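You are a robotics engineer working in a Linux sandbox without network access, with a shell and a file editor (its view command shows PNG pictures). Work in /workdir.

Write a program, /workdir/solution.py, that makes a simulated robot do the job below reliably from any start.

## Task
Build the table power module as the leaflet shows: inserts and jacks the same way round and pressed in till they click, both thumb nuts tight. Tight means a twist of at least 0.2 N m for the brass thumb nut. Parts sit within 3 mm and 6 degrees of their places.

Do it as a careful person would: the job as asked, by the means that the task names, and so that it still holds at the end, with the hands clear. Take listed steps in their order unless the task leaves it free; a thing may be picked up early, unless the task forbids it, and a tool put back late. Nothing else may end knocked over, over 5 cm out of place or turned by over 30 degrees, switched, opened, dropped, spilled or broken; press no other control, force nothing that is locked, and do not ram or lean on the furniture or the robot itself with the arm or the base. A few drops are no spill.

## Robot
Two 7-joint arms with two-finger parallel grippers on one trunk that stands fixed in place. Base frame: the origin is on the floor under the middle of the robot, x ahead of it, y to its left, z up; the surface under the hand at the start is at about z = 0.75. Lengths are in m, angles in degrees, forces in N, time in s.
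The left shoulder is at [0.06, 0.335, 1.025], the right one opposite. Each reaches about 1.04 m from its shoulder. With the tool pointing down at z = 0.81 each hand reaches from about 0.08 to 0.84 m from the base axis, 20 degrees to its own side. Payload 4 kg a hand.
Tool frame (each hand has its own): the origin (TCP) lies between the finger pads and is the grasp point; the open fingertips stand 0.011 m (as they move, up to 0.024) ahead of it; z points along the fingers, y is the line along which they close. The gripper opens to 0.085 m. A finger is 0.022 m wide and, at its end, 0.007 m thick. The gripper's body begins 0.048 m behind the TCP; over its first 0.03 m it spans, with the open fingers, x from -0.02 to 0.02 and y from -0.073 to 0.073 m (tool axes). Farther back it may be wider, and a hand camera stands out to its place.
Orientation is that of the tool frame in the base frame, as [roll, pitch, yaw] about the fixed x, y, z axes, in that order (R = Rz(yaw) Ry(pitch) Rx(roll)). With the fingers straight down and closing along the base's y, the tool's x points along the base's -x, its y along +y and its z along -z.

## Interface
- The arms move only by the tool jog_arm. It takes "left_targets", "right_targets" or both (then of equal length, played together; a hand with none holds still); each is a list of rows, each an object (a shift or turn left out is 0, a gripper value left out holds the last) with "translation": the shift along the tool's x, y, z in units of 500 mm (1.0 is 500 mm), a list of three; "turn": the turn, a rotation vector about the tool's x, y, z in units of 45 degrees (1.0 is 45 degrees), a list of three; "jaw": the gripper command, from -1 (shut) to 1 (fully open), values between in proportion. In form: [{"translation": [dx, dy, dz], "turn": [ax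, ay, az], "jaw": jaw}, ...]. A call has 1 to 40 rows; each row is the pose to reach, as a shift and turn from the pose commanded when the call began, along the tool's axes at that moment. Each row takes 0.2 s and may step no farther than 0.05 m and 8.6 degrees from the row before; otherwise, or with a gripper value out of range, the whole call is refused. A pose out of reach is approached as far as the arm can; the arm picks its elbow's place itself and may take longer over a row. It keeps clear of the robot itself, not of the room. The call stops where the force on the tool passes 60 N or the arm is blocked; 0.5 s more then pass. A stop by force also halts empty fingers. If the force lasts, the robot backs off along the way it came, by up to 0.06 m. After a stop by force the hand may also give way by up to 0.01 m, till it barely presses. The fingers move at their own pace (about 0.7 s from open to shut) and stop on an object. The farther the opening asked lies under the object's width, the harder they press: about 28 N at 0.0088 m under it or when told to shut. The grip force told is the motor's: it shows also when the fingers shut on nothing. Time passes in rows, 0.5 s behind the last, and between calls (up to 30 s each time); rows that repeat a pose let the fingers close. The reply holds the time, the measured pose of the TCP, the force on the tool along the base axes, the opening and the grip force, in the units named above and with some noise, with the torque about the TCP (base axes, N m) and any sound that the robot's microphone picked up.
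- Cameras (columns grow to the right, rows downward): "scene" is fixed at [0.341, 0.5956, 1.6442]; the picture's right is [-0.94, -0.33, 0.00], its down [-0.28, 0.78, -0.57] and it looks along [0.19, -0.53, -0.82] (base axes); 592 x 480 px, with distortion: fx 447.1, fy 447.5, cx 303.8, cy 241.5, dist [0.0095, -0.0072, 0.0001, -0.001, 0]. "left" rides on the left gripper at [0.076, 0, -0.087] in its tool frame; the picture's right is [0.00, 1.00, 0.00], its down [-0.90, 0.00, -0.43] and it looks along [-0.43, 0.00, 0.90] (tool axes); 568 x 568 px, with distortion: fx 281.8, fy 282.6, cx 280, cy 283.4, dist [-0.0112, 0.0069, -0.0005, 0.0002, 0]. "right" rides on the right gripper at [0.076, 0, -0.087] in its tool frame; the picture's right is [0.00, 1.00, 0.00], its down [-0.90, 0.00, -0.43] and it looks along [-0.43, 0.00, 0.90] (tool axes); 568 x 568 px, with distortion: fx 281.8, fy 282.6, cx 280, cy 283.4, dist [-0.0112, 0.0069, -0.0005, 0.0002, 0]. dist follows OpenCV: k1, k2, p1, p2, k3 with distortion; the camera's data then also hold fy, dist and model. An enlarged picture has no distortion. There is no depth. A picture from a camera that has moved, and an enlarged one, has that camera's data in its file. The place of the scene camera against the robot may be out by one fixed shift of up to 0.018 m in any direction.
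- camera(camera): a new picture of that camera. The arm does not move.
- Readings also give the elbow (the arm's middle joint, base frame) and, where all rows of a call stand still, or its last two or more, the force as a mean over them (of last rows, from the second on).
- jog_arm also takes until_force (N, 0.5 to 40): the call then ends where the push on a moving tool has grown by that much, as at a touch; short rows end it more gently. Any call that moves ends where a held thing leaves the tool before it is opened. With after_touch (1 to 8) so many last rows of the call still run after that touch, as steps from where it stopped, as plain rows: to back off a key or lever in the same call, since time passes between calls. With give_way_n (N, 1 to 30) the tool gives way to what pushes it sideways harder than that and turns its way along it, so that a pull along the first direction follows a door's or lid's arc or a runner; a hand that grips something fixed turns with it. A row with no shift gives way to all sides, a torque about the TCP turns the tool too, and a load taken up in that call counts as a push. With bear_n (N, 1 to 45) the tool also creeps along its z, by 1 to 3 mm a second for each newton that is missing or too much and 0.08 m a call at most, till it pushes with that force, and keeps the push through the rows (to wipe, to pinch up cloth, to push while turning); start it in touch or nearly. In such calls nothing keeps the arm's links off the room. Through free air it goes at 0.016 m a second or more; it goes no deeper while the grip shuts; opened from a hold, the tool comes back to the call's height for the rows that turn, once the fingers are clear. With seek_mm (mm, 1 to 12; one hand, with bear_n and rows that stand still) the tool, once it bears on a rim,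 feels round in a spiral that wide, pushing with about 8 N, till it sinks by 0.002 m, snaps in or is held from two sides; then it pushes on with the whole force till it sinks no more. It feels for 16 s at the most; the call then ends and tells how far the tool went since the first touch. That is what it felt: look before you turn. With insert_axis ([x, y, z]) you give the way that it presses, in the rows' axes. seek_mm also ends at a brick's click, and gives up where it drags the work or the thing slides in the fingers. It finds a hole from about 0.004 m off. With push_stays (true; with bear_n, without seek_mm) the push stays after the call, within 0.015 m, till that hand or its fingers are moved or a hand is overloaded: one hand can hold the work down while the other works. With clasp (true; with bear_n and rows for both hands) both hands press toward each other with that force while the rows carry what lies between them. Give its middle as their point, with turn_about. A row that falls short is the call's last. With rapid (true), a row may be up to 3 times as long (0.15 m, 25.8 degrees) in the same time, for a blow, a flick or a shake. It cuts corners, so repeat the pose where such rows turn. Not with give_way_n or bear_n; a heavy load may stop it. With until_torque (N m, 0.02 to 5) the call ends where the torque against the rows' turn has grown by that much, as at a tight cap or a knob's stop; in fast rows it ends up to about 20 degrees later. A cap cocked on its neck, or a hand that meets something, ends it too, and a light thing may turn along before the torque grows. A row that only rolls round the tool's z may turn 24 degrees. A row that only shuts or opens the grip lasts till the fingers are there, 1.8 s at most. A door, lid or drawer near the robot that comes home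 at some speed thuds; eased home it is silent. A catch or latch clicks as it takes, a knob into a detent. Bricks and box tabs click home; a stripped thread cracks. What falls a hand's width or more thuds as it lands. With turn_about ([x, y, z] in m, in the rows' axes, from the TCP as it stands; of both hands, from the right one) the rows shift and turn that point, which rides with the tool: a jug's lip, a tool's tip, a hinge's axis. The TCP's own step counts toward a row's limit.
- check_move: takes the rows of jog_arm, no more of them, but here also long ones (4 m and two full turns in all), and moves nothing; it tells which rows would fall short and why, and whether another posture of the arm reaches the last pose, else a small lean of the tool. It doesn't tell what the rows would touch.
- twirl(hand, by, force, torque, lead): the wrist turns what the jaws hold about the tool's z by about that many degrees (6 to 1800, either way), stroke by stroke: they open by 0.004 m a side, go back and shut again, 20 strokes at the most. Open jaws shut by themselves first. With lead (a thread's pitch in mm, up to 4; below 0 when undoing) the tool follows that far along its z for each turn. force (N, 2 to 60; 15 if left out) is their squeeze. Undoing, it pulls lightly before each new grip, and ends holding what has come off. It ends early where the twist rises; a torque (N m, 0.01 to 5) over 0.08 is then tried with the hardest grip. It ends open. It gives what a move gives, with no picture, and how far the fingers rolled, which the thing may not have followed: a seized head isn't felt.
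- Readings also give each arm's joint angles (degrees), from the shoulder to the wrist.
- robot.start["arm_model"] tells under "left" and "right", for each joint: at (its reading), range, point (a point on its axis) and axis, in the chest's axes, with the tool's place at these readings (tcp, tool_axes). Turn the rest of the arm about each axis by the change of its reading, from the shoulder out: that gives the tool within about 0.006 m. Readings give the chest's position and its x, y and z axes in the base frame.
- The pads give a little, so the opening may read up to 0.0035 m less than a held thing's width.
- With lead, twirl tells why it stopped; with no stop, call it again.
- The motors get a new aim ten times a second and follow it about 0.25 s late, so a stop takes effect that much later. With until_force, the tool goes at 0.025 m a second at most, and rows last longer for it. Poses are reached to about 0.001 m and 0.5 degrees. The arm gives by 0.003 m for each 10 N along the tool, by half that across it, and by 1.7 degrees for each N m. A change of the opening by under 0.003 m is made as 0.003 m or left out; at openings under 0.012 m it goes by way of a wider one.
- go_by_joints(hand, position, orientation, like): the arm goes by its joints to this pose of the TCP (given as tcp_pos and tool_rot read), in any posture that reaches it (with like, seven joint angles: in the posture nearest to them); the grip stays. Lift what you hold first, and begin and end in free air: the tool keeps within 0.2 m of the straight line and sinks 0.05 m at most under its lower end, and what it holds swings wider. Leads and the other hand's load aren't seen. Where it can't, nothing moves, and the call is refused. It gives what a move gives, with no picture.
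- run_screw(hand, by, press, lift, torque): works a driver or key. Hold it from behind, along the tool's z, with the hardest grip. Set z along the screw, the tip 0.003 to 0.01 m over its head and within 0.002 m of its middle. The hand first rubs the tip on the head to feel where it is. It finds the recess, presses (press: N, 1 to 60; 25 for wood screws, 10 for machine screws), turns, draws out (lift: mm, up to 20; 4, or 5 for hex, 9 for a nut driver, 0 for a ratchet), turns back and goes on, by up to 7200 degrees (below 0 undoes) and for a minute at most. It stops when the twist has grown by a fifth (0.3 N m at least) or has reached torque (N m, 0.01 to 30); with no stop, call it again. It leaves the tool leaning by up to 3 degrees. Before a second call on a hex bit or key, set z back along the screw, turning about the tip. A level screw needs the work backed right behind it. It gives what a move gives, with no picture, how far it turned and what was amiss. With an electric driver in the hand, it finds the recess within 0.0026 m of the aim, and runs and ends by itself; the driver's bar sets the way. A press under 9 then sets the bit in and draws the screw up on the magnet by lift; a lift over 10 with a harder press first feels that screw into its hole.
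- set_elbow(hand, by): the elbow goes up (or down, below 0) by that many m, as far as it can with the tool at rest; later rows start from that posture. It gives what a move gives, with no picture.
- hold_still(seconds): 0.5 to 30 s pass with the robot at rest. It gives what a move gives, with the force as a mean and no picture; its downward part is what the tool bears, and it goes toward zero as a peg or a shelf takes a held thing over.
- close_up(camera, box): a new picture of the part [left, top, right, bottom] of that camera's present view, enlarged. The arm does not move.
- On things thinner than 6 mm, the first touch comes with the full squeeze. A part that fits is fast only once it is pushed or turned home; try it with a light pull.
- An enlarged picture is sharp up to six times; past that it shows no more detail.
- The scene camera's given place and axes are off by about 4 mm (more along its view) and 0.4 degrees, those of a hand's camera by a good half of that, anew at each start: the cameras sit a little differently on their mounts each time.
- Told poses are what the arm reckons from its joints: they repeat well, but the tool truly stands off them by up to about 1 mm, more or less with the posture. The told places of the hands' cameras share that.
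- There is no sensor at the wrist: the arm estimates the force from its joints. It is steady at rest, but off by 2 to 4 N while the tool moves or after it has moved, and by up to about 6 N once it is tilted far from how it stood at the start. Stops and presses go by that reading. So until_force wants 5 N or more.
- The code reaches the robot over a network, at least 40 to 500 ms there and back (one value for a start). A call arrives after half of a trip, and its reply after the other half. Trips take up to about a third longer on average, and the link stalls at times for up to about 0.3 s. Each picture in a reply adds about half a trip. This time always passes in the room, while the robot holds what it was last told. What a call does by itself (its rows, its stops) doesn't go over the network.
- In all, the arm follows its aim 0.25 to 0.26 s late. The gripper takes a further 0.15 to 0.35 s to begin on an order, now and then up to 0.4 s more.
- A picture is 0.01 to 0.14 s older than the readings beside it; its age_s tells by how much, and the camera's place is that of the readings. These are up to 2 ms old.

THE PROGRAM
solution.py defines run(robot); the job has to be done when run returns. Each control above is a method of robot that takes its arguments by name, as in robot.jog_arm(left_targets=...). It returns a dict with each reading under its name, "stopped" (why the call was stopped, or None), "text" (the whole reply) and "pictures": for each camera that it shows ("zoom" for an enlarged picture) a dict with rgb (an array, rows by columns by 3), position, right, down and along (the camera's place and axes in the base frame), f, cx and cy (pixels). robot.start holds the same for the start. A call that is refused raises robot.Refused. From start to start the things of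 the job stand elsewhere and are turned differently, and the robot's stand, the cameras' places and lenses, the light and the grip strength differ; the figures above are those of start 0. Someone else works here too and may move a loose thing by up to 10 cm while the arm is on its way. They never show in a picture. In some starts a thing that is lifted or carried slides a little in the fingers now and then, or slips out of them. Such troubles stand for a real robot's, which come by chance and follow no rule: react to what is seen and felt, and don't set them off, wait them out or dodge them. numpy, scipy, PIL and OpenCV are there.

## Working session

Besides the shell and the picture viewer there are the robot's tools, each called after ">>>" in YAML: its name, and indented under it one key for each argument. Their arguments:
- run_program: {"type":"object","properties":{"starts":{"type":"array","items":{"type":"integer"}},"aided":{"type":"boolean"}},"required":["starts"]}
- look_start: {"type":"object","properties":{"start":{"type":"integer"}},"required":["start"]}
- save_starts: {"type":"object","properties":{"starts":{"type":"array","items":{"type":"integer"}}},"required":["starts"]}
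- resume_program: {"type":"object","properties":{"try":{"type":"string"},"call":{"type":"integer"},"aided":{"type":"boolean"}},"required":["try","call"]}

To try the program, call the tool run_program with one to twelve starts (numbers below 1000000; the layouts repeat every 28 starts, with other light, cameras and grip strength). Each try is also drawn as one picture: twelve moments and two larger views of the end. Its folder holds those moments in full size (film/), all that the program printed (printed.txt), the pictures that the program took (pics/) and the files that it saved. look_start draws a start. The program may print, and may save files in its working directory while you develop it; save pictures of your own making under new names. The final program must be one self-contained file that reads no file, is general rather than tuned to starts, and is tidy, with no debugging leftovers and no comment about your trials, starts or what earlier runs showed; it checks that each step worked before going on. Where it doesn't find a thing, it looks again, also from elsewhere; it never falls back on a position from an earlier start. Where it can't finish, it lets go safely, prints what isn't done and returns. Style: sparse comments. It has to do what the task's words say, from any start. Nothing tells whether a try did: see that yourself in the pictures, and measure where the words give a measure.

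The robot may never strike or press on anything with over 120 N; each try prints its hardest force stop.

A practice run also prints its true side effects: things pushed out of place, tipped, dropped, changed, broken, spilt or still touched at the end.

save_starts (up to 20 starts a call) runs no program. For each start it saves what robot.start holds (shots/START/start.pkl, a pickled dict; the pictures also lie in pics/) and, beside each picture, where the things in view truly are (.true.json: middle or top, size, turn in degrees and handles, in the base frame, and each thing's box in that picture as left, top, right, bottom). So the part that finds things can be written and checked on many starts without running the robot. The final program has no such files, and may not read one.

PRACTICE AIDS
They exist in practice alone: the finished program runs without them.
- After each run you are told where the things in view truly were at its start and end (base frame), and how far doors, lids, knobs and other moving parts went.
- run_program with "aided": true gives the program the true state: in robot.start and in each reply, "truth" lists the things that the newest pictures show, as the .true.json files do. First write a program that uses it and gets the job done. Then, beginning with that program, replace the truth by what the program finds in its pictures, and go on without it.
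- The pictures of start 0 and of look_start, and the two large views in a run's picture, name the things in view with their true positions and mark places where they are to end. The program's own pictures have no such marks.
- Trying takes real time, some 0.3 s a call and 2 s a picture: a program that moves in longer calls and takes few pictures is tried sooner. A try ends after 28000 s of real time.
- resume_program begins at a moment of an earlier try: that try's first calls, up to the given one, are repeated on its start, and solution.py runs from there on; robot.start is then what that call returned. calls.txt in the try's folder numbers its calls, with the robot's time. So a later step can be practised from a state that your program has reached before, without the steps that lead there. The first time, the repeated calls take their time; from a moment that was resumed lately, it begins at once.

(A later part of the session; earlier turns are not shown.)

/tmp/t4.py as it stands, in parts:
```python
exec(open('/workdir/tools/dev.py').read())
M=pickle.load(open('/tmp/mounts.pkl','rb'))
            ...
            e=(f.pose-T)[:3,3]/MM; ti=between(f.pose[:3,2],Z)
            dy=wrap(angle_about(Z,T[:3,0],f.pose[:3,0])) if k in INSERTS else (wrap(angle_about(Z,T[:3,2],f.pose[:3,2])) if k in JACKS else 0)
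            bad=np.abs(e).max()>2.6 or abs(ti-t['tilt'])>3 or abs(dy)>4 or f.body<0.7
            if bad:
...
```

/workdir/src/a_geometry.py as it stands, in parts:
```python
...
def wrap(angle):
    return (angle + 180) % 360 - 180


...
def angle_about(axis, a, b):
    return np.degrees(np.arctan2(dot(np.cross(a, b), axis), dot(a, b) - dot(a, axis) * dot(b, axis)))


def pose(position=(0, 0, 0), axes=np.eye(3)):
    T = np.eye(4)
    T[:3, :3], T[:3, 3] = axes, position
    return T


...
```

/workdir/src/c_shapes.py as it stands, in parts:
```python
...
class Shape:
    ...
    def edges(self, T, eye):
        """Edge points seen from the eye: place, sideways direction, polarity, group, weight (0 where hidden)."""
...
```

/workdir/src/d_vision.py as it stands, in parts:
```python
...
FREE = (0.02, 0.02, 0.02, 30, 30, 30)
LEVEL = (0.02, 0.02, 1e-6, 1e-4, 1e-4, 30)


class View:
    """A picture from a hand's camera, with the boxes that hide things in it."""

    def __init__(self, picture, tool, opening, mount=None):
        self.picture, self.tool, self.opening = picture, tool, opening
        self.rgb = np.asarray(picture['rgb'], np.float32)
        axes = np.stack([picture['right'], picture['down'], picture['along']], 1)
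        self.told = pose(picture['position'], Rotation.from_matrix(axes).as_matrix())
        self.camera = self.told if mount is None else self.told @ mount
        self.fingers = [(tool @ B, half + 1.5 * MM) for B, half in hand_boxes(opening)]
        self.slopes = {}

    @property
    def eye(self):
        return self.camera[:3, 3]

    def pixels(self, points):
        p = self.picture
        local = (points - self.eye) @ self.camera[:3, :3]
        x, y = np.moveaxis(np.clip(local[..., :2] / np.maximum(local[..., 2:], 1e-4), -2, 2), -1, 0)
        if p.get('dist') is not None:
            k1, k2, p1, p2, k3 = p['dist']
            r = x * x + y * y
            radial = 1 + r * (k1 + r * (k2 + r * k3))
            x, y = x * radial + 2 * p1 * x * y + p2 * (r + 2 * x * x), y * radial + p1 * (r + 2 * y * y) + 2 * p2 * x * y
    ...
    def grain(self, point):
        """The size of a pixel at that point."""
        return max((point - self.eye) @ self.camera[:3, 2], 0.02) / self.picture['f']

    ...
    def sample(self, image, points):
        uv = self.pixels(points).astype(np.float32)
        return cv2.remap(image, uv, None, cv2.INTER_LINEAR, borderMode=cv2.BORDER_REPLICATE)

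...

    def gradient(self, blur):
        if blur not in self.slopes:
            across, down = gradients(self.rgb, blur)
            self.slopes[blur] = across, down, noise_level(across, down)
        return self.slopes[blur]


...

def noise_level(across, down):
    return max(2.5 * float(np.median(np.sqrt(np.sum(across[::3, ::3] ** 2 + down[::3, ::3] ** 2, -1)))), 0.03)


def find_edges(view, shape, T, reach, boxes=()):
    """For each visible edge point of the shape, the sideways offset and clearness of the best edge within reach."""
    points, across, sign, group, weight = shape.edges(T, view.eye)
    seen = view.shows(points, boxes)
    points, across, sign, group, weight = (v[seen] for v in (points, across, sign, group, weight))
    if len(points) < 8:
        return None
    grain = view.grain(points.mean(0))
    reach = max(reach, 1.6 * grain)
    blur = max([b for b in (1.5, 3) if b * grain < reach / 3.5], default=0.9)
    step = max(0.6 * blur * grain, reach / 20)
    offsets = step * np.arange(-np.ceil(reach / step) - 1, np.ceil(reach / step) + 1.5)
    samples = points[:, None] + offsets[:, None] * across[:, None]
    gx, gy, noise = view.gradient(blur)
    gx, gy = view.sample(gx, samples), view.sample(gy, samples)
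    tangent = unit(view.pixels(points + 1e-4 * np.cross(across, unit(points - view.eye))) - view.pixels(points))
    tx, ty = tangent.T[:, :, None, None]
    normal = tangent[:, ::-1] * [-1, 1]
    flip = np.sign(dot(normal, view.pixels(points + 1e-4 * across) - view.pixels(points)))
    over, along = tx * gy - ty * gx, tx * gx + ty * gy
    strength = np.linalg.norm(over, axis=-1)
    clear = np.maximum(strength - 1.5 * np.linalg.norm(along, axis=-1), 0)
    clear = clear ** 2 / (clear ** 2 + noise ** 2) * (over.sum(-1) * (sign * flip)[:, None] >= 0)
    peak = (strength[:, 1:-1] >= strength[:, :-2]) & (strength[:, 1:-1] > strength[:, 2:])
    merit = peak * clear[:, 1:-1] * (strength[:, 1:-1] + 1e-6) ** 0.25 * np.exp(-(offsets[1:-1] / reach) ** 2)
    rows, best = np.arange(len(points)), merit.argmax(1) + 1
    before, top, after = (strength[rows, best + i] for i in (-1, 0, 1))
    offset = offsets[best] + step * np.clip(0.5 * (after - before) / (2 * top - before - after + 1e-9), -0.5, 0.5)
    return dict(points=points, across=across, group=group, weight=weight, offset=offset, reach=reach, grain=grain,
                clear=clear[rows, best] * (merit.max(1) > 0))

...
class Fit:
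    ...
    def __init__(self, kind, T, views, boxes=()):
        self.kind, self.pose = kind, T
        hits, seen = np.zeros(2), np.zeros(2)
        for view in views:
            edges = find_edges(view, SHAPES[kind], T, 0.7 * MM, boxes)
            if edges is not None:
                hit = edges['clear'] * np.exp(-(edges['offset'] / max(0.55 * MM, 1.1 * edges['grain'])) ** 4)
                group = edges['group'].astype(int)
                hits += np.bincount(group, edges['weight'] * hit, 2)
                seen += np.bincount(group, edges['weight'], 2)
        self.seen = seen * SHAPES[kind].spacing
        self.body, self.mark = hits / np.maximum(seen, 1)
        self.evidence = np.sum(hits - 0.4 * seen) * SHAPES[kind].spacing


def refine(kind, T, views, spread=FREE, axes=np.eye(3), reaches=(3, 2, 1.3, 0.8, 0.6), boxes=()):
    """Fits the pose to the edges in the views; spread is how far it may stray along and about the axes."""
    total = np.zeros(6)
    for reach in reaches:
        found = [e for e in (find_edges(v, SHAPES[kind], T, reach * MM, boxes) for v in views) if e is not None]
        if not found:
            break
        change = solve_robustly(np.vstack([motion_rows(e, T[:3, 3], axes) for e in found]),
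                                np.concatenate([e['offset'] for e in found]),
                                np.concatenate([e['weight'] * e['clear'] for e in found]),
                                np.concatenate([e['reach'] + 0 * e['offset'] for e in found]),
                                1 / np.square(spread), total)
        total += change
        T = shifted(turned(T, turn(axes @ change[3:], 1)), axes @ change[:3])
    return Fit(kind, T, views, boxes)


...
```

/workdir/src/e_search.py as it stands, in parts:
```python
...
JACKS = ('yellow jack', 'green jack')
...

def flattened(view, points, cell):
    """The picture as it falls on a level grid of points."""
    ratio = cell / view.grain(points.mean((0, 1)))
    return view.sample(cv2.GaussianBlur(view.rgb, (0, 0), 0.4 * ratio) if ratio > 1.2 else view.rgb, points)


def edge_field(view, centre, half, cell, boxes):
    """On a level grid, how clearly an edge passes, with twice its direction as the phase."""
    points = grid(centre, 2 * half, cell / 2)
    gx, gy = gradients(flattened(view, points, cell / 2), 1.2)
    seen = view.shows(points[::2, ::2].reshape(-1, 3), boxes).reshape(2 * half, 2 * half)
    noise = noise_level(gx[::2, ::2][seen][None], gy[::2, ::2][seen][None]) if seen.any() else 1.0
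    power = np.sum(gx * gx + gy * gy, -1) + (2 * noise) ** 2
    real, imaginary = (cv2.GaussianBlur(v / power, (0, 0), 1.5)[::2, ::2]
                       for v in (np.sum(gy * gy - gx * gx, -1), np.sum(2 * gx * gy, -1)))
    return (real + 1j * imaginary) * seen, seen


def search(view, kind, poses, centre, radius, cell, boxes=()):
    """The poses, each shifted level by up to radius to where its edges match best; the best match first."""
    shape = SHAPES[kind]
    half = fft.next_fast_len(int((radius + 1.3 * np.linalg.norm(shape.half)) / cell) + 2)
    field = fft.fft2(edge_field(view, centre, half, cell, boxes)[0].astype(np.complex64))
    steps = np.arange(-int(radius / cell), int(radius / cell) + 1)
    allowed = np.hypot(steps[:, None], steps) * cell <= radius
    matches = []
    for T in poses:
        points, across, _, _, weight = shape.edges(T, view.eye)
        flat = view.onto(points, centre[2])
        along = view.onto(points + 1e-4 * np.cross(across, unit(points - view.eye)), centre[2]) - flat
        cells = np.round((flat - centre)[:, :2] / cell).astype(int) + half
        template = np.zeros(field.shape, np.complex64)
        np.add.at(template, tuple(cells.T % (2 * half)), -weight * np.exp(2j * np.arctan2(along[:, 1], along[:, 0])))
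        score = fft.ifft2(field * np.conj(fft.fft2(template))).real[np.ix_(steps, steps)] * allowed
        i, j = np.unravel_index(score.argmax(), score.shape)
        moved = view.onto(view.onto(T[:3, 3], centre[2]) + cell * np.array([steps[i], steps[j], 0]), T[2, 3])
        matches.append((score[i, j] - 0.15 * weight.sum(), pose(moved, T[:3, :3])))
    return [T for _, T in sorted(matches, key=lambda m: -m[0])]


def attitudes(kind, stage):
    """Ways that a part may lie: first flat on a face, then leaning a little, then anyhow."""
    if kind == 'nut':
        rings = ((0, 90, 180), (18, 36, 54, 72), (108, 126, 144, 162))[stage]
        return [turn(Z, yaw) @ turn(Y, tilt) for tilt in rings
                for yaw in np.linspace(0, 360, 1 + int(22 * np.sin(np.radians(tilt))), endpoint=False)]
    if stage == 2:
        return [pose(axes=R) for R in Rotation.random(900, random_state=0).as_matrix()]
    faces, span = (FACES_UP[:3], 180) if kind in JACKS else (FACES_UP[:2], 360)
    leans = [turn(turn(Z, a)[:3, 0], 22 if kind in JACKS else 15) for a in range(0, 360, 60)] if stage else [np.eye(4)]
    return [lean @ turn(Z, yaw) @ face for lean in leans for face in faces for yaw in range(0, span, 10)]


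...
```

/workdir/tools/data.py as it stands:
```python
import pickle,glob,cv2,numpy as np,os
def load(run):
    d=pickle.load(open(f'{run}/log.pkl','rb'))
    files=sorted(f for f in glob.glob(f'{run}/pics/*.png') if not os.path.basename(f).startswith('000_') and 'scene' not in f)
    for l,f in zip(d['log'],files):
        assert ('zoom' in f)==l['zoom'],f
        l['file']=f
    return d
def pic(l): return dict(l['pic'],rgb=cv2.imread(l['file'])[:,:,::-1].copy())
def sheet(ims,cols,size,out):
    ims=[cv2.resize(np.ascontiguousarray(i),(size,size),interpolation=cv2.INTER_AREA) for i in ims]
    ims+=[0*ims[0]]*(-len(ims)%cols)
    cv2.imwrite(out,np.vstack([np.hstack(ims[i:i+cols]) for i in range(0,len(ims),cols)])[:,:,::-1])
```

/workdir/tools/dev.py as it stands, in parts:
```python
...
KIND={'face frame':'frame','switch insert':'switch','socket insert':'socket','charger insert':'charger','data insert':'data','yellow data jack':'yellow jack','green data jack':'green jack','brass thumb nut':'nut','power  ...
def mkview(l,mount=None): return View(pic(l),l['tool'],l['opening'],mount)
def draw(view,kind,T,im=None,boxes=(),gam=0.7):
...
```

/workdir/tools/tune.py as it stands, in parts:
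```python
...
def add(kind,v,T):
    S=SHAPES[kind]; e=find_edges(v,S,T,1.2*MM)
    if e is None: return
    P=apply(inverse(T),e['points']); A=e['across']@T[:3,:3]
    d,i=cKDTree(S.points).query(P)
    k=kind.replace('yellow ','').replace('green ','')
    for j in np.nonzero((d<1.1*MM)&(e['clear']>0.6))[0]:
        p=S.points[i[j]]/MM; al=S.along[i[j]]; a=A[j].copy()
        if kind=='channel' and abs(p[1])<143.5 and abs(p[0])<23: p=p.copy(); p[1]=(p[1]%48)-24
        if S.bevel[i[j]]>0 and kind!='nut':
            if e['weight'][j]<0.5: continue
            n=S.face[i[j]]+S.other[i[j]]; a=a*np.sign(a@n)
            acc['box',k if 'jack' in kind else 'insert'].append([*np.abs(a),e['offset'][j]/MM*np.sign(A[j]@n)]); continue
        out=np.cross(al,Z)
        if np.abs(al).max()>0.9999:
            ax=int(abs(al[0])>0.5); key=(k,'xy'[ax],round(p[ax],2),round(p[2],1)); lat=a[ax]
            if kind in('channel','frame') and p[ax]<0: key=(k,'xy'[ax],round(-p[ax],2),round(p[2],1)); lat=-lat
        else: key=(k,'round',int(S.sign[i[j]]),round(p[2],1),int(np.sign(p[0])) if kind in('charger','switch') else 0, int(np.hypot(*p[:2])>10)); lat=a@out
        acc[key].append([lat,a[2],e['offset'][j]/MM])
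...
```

View /workdir/view/a.png

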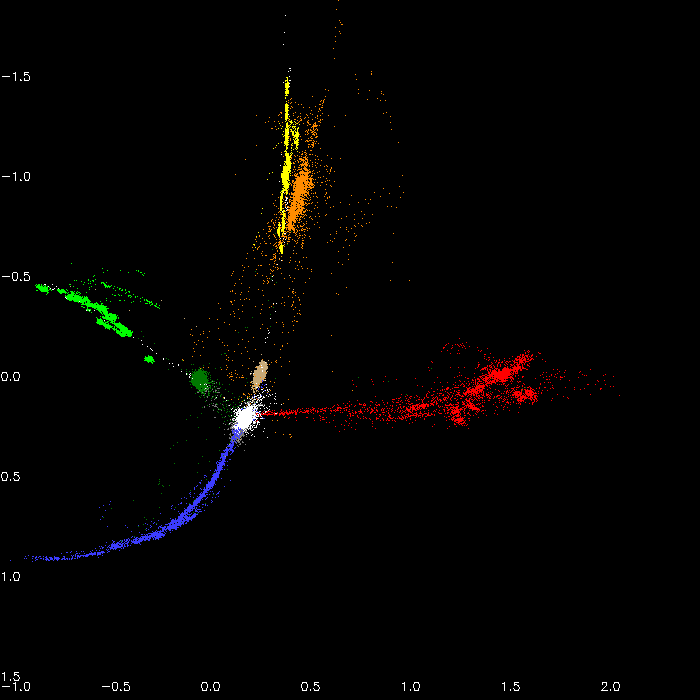

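```bash
cd /workdir && python3 - <<'E'
s=open('src/d_vision.py').read()
s=s.replace('''LEVEL = (0.02, 0.02, 1e-6, 1e-4, 1e-4, 30)
''','''LEVEL = (0.02, 0.02, 1e-6, 1e-4, 1e-4, 30)
COLOURS = {'switch': 'red', 'charger': 'blue', 'socket': 'grey', 'data': 'grey', 'frame': 'grey',
           'yellow jack': 'yellow', 'green jack': 'green', 'nut': 'yellow'}


def chroma(rgb):
    """Redness and blueness against green, which light and shade hardly change."""
    level = np.log(rgb + 3)
    return np.stack([level[..., 0] - level[..., 1], level[..., 2] - level[..., 1]], -1)


def board_chroma(rgb):
    tints = chroma(cv2.GaussianBlur(rgb, (0, 0), 1.5))[rgb[..., 1] > 30]
    greens = tints[(tints[:, 0] < -0.13) & (tints[:, 1] < 0.05)]
    return np.median(greens, 0) if len(greens) > 2000 else None


def colour_share(tint, colour):
    """From 0 to 1, how surely a chroma, taken against that of the board, has the colour."""
    red, blue = tint[..., 0], tint[..., 1]
    margin = {'red': lambda: np.minimum(red - 0.62, blue + 0.4),
              'blue': lambda: blue - 0.4,
              'yellow': lambda: np.minimum(-0.45 - blue, red + 0.12),
              'green': lambda: np.minimum(-0.2 - red - 0.4 * blue, np.minimum(-0.02 - red, 0.1 - blue)),
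              'grey': lambda: 2 * np.minimum(np.minimum(blue - 0.1, 0.42 - blue), np.minimum(red - 0.08, 0.5 - red))}
    return np.clip(0.5 + margin[colour]() / 0.25, 0, 1).astype(np.float32)
''')
s=s.replace("def __init__(self, picture, tool, opening, mount=None):","def __init__(self, picture, tool, opening, mount, board):")
s=s.replace("self.picture, self.tool, self.opening = picture, tool, opening","self.picture, self.tool, self.board = picture, tool, board")
s=s.replace("self.camera = self.told if mount is None else self.told @ mount","self.camera = self.told @ mount")
s=s.replace("self.slopes = {}","self.slopes, self.images = {}, {}")
a=s.index("    def gradient(self, blur):"); b=s.index("def noise_level")
s=s[:a]+'''    def share(self, colour):
        return colour_share(chroma(cv2.GaussianBlur(self.rgb, (0, 0), 1.0)) - self.board, colour)

    def image(self, kind):
        """The picture, for a strongly coloured part with that colour as a fourth channel."""
        colour = COLOURS.get(kind, 'grey')
        if colour not in self.images:
            self.images[colour] = self.rgb if colour == 'grey' else np.dstack([self.rgb, self.share(colour)])
        return self.images[colour]

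    def gradient(self, kind, blur):
        key = COLOURS.get(kind, 'grey'), blur
        if key not in self.slopes:
            across, down = gradients(self.image(kind), blur)
            self.slopes[key] = across, down, noise_level(across, down)
        return self.slopes[key]


def gradients(image, blur):
    smooth = cv2.GaussianBlur(image, (0, 0), blur)
    level = 2 * np.sqrt(cv2.GaussianBlur(smooth, (0, 0), 3 * blur + 1) + 6)
    level[..., 3:] = 0.12
    return [cv2.Sobel(smooth, -1, *order, scale=blur / 8) / level for order in ((1, 0), (0, 1))]


'''+s[b:]
s=s.replace("def find_edges(view, shape, T, reach, boxes=()):","def find_edges(view, kind, T, reach, boxes=()):").replace("weight = shape.edges(T, view.eye)","weight = SHAPES[kind].edges(T, view.eye)").replace("view.gradient(blur)","view.gradient(kind, blur)")
s=s.replace("find_edges(view, SHAPES[kind],","find_edges(view, kind,").replace("find_edges(v, SHAPES[kind],","find_edges(v, kind,").replace("over.sum(-1) *","over[..., :3].sum(-1) *")
open('src/d_vision.py','w').write(s)
s=open('src/e_search.py').read()
s=s.replace('''def flattened(view, points, cell):
    """The picture as it falls on a level grid of points."""
    ratio = cell / view.grain(points.mean((0, 1)))
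    return view.sample(cv2.GaussianBlur(view.rgb, (0, 0), 0.4 * ratio) if ratio > 1.2 else view.rgb, points)
''','''def flattened(view, image, points, cell):
    """The image as it falls on a level grid of points."""
    ratio = cell / view.grain(points.mean((0, 1)))
    return view.sample(cv2.GaussianBlur(image, (0, 0), 0.4 * ratio) if ratio > 1.2 else image, points)
''')
s=s.replace("def edge_field(view, centre,","def edge_field(view, kind, centre,").replace("edge_field(view, centre,","edge_field(view, kind, centre,").replace("flattened(view, points, cell / 2)","flattened(view, view.image(kind), points, cell / 2)")
s=s.replace("    power = np.sum(gx * gx + gy * gy, -1) + (2 * noise) ** 2\n","    if kind == 'nut':\n        noise = 0.6  # brass mirrors its surroundings: go by the outline of its colour\n    power = np.sum(gx * gx + gy * gy, -1) + (2 * noise) ** 2\n")
open('src/e_search.py','w').write(s)
s=open('tools/dev.py').read()
s=s.replace("def mkview(l,mount=None): return View(pic(l),l['tool'],l['opening'],mount)","""_bc={}
def mkview(l,mount=np.eye(4)):
    key=(os.path.dirname(l['file']),l['arm'])
    if key not in _bc: _bc[key]=board_chroma(cv2.imread(sorted(glob.glob(key[0]+'/0*_'+l['arm']+'.png'))[1])[:,:,::-1].astype('f4'))
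    return View(pic(l),l['tool'],l['opening'],mount,_bc[key])""")
open('tools/dev.py','w').write(s)
s=open('/tmp/t4.py').read()
s=s.replace("(wrap(angle_about(Z,T[:3,2],f.pose[:3,2])) if k in JACKS else 0)","0").replace("f.body<0.7","f.body<0.6").replace("abs(ti-t['tilt'])>3","min(abs(ti-t['tilt']),abs(180-ti-t['tilt'])+99*(k not in JACKS))>3")
open('/tmp/t4.py','w').write(s)
E
sed -i 's/find_edges(v,S,T/find_edges(v,kind,T/' tools/tune.py; python3 /tmp/t4.py 'runs/014_*' near,far
```

```text
0 112 far socket [ 2.03  6.26 -6.94] tilt 15/0 dy -1 body 0.88 mark 0.94 ev 172 [165.61 172.05] 1.3
1 112 far green jack [ 4.55  1.24 11.52] tilt 89/90 dy 0 body 0.99 mark 0.00 ev 53 [89.76  0.  ] 0.4
2 112 far nut [1.1  0.16 1.08] tilt 3/0 dy 0 body 0.61 mark 0.50 ev 35 [158.32  19.19] 1.2
3 112 near socket [ 2.03 -0.53  1.  ] tilt 9/13 dy 2 body 0.84 mark 0.95 ev 154 [138.63 169.08] 0.6
4 113 far nut [ 0.58 -0.19  0.95] tilt 3/0 dy 0 body 0.77 mark 0.90 ev 66 [151.96  18.62] 1.2
5 113 far nut [0.12 3.13 2.92] tilt 48/49 dy 0 body 0.72 mark 0.00 ev 37 [118.88   0.  ] 1.1
6 113 near nut [0.63 1.59 0.91] tilt 44/49 dy 0 body 0.82 mark 0.57 ev 55 [125.7   12.02] 1.2
7 115 far nut [1.75 0.07 0.86] tilt 30/34 dy 0 body 0.84 mark 0.47 ev 59 [132.6   13.17] 1.1
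8 115 far yellow jack [-1.14  0.94  4.08] tilt 85/90 dy 0 body 0.86 mark 0.00 ev 39 [85.23  0.  ] 0.8
9 115 far nut [-1.44  1.46  1.5 ] tilt 8/0 dy 0 body 0.85 mark 1.00 ev 82 [156.14  19.07] 0.4
10 115 near data [0.67 0.87 0.92] tilt 19/15 dy 1 body 0.95 mark 0.91 ev 197 [179.68 194.69] 0.5
11 117 far nut [2.84 1.68 0.5 ] tilt 0/0 dy 0 body 0.76 mark 0.99 ev 60 [139.97  16.67] 1.4
12 117 near socket [ 1.48  0.72 -0.  ] tilt 0/0 dy -0 body 0.59 mark 0.95 ev 126 [196.49 161.15] 2.6
13 117 near nut [0.43 1.33 0.99] tilt 8/0 dy 0 body 0.74 mark 0.95 ev 64 [155.08  19.09] 1.2
14 117 near green jack [-0.13 -1.87  1.23] tilt 104/108 dy 0 body 0.85 mark 0.00 ev 40 [89.09  0.  ] 0.4
15 119 far nut [0.18 0.47 0.15] tilt 44/48 dy 0 body 0.85 mark 0.38 ev 59 [133.52  13.18] 1.0
16 119 far green jack [1.07 0.96 2.82] tilt 81/90 dy 0 body 0.90 mark 0.00 ev 48 [94.96  0.  ] 0.4
17 119 far nut [0.42 0.4  1.18] tilt 4/0 dy 0 body 0.76 mark 0.46 ev 58 [157.76  19.12] 1.1
18 126 far nut [ 1.37 -6.19 28.38] tilt 86/90 dy 0 body 0.63 mark 0.00 ev 23 [98.26  0.  ] 1.2
132 0.8198862726038153
```

```bash
cd /workdir && ls -la src tools && wc -l src/*.py && cat src/a_geometry.py src/b_arm.py
```

```text
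src:
total 52
drwxr-xr-x 2 agent agent  4096 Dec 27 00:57 .
drwxr-xr-x 9 agent agent  4096 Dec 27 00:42 ..
-rw-r--r-- 1 agent agent  2032 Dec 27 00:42 a_geometry.py
-rw-r--r-- 1 agent agent  7300 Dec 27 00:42 b_arm.py
-rw-r--r-- 1 agent agent  9803 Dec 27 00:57 c_shapes.py
-rw-r--r-- 1 agent agent 10904 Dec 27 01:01 d_vision.py
-rw-r--r-- 1 agent agent  7422 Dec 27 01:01 e_search.py

tools:
total 48
drwxr-xr-x 2 agent agent 4096 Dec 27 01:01 .
drwxr-xr-x 9 agent agent 4096 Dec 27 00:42 ..
-rw-r--r-- 1 agent agent 4158 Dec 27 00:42 collect.py
-rw-r--r-- 1 agent agent  683 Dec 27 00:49 data.py
-rw-r--r-- 1 agent agent 1450 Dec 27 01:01 dev.py
-rw-r--r-- 1 agent agent 1007 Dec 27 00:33 layouts.py
-rw-r--r-- 1 agent agent 2852 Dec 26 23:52 lib0.py
-rw-r--r-- 1 agent agent  561 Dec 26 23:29 mont.py
-rw-r--r-- 1 agent agent  744 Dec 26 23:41 rect.py
-rw-r--r-- 1 agent agent   60 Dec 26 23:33 summ.py
-rw-r--r-- 1 agent agent 2815 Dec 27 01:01 tune.py
   86 src/a_geometry.py
  156 src/b_arm.py
  206 src/c_shapes.py
  214 src/d_vision.py
  150 src/e_search.py
  812 total
"""Builds the table power module: six inserts, two data jacks, the face frame and two thumb nuts.

Poses are 4 x 4 matrices in the base frame; lengths are in m and angles in degrees.
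"""
import itertools

import cv2
import numpy as np
from scipy import fft
from scipy.spatial.transform import Rotation

MM = 0.001
X, Y, Z = np.eye(3)
TABLE = 0.750
BOARD_TOP = TABLE + 8 * MM


# ---------------------------------------------------------------- geometry

def unit(v):
    return v / np.maximum(np.linalg.norm(v, axis=-1, keepdims=True), 1e-12)


def dot(a, b):
    return np.sum(a * b, axis=-1)


def wrap(angle):
    return (angle + 180) % 360 - 180


def between(a, b):
    return np.degrees(np.arccos(np.clip(dot(unit(a), unit(b)), -1, 1)))


def angle_about(axis, a, b):
    return np.degrees(np.arctan2(dot(np.cross(a, b), axis), dot(a, b) - dot(a, axis) * dot(b, axis)))


def pose(position=(0, 0, 0), axes=np.eye(3)):
    T = np.eye(4)
    T[:3, :3], T[:3, 3] = axes, position
    return T


def turn(axis, angle):
    return pose(axes=Rotation.from_rotvec(np.asarray(axis) * angle, degrees=True).as_matrix())


def swing(a, b):
    """The shortest turn that takes direction a to direction b."""
    return turn(unit(np.cross(a, b)), between(a, b))


def shifted(T, by):
    return pose(by) @ T


def turned(T, by, about=None):
    about = T[:3, 3] if about is None else about
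    return pose(about) @ by @ pose(-about) @ T


def inverse(T):
    return np.linalg.inv(T)


def apply(T, points):
    return points @ np.swapaxes(T[..., :3, :3], -1, -2) + (T[..., None, :3, 3] if T.ndim > 2 else T[:3, 3])


def rotation_vector(T):
    return Rotation.from_matrix(T[:3, :3]).as_rotvec(degrees=True)


def apart(A, B):
    """Distance and angle between two poses."""
    return np.linalg.norm(A[:3, 3] - B[:3, 3]), np.linalg.norm(rotation_vector(inverse(A) @ B))


def blend(A, B, share):
    vector = rotation_vector(inverse(A) @ B)
    return shifted(A @ turn(vector, share), share * (B[:3, 3] - A[:3, 3]))


DOWN = turn(Y, 180)


# ---------------------------------------------------------------- arms

UPPER_ARM, FOREARM, HAND = 0.4208, 0.3143, 0.3095
REACH = 0.726
OPEN = 0.085
CARRY = TABLE + 0.145


def tip_ahead(opening):
    """How far the fingertips stand ahead of the TCP."""
    return np.sqrt(0.0575 ** 2 - (opening / 2 - 0.0055) ** 2) - 0.033


class Trouble(Exception):
    """A step went wrong; the scene has to be looked at again."""


class Arm:
    def __init__(self, job, name):
        self.job, self.name = job, name
        self.side = 1 if name == 'left' else -1
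        self.shoulder = np.array(job.state['chest position']) + [0.06, 0.335 * self.side, 0]
        self.mount = None
        self.parked = False

    def reading(self, key):
        return np.array(self.job.state[f'{self.name}_{key}'], float)

    @property
    def pose(self):
        return pose(self.reading('tcp_pos'), Rotation.from_euler('xyz', self.reading('tool_rot'), degrees=True).as_matrix())

    @property
    def opening(self):
        return float(self.reading('grip_width'))

    @property
    def force(self):
        return self.reading('ft_force')

    def links(self, position, z):
        """Directions of upper arm and forearm with the elbow up, the elbow's axis and the wrist's distance."""
        wrist = position - HAND * z - self.shoulder
        span = np.linalg.norm(wrist, axis=-1, keepdims=True)
        out = wrist / span
        up = unit(Z - out[..., 2:] * out)
        along = np.clip((UPPER_ARM ** 2 - FOREARM ** 2 + span ** 2) / (2 * span), -UPPER_ARM, UPPER_ARM)
        elbow = along * out + np.sqrt(UPPER_ARM ** 2 - along ** 2) * up
        return elbow / UPPER_ARM, unit(wrist - elbow), np.cross(up, out), span[..., 0]

    def joints(self, T):
        """Joint angles for tool poses with the elbow up, and the distance from shoulder to wrist."""
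        z = T[..., :3, 2]
        upper, fore, hinge, span = self.links(T[..., :3, 3], z)
        wrist_hinge = unit(np.cross(fore, z))
        angles = [-self.side * angle_about(Z, Y, hinge), angle_about(hinge, Z, upper), 0 * span, between(upper, fore),
                  self.side * angle_about(fore, hinge, wrist_hinge), between(fore, z),
                  self.side * angle_about(z, wrist_hinge, -T[..., :3, 1])]
        return np.stack(angles, -1), span

    def strain(self, T):
        """0 for a comfortable pose, growing towards the arm's limits and infinite beyond them."""
        q, span = self.joints(T)
        q = np.moveaxis(np.abs(q), -1, 0)
        used = np.stack([(span - 0.695) / (REACH - 0.695), (0.42 - span) / 0.09, (q[4] - 75) / 40,
                         (q[5] - 105) / 9, (40 - q[5]) / 20, (q[6] - 130) / 32])
        return np.where(used.max(0) > 1, np.inf, np.sum(np.maximum(used, 0) ** 2, 0))

    def leaned(self, T, reach=REACH - 0.008):
        """T, leaned outwards as far as the reach demands."""
        out = unit((T[:3, 3] - self.shoulder) * [1, 1, 0])
        for _ in range(120):
            if self.joints(T)[1] <= reach:
                break
            T = turned(T, turn(np.cross(out, Z), 0.5))
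        return T

    def with_roll(self, position, z, roll):
        fore = self.links(position, z)[1]
        y = -turn(z, self.side * roll)[:3, :3] @ unit(np.cross(fore, z))
        return pose(position, np.stack([np.cross(y, z), y, z], 1))

    def send(self, path, opening=None, **options):
        """One call through the poses of path, given as steps from where the tool is."""
        back = inverse(self.pose)
        rows = [{'translation': ((back @ T)[:3, 3] / 0.5).tolist(), 'turn': (rotation_vector(back @ T) / 45).tolist()}
                for T in path]
        return self.jog(rows, opening, **options)

    def jog(self, rows, opening=None, **options):
        if opening is not None:
            rows = [dict(row, jaw=float(np.clip(2 * opening / OPEN - 1, -1, 1))) for row in rows]
        self.parked = False
        return self.job.act('jog_arm', **{f'{self.name}_targets': rows}, **options)

    def follow(self, corners, opening=None, step=0.045, **options):
        """Runs through the corners at an even pace, easing in and out, in as few calls as may be."""
        corners = [self.pose] + list(corners)
        gaps = np.array([apart(a, b) for a, b in zip(corners, corners[1:])])
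        marks = np.concatenate([[0], np.cumsum(np.maximum(gaps[:, 0] / step, gaps[:, 1] / 7.0) + 1e-6)])
        count = int(np.ceil(marks[-1]))
        paces = np.ones(count) if count < 3 else np.concatenate([[0.5], np.ones(count - 1), [0.5]])
        path = []
        for mark in np.cumsum(paces) / paces.sum() * marks[-1]:
            i = min(np.searchsorted(marks, mark, 'right'), len(corners) - 1)
            path.append(blend(corners[i - 1], corners[i], (mark - marks[i - 1]) / (marks[i] - marks[i - 1])))
        while path:
            here = self.pose
            count = len(list(itertools.takewhile(lambda T: apart(here, T)[1] < 95, path[:40])))
            reply = self.send(path[:count], opening, **options)
            if reply['stopped']:
                break
            if count < len(path) and np.any(np.array(apart(self.pose, path[count - 1])) > (0.004, 1.2)):
                raise Trouble(f'the {self.name} arm fell short')
            path = path[count:]
        return reply

    def move(self, corners, opening=None, step=0.045):
        """A move through free air that has to arrive."""
        reply = self.follow(corners, opening, step)
        if reply['stopped']:
            raise Trouble(f'the {self.name} arm was stopped: {reply["stopped"]}')
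        if np.any(np.array(apart(self.pose, corners[-1])) > (0.008, 3)):
            raise Trouble(f'the {self.name} arm fell short')

    def route(self, goal, height=CARRY):
        """Corners that lead up, across with the wrist rolling the way that it can, and down to the goal."""
        start = self.pose
        if np.all(np.array(apart(start, goal)) < (0.02, 12)):
            return [goal]
        a, b = (self.leaned(shifted(T, Z * max(height - T[2, 3], 0)), REACH if T[2, 3] >= height else REACH - 0.008)
                for T in (start, goal))
        actual = self.reading('joint angles')[6]
        first, last = actual + wrap(self.joints(a)[0][6] - actual), self.joints(b)[0][6]
        across = []
        for share in np.linspace(0, 1, 25)[1:-1]:
            T = self.with_roll(a[:3, 3] + share * (b[:3, 3] - a[:3, 3]), unit(a[:3, 2] + share * (b[:3, 2] - a[:3, 2])),
                               first + share * (last - first))
            across.append(self.leaned(T, REACH))
        return [a] + across + [b, goal]

    def travel(self, goal, opening=None, height=CARRY):
        self.job.make_way(self)
        self.move(self.route(goal, height), opening)

    def elbow_swing(self):
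        """How far the elbow stands from its highest place, as an angle about the line from shoulder to wrist."""
        T = self.pose
        out = unit(T[:3, 3] - HAND * T[:3, 2] - self.shoulder)
        return angle_about(out, Z, self.reading('elbow') - self.shoulder)

    def by_joints(self, T):
        self.job.act('go_by_joints', hand=self.name, position=T[:3, 3].tolist(), like=self.joints(T)[0].tolist(),
                     orientation=Rotation.from_matrix(T[:3, :3]).as_euler('xyz', degrees=True).tolist())
```

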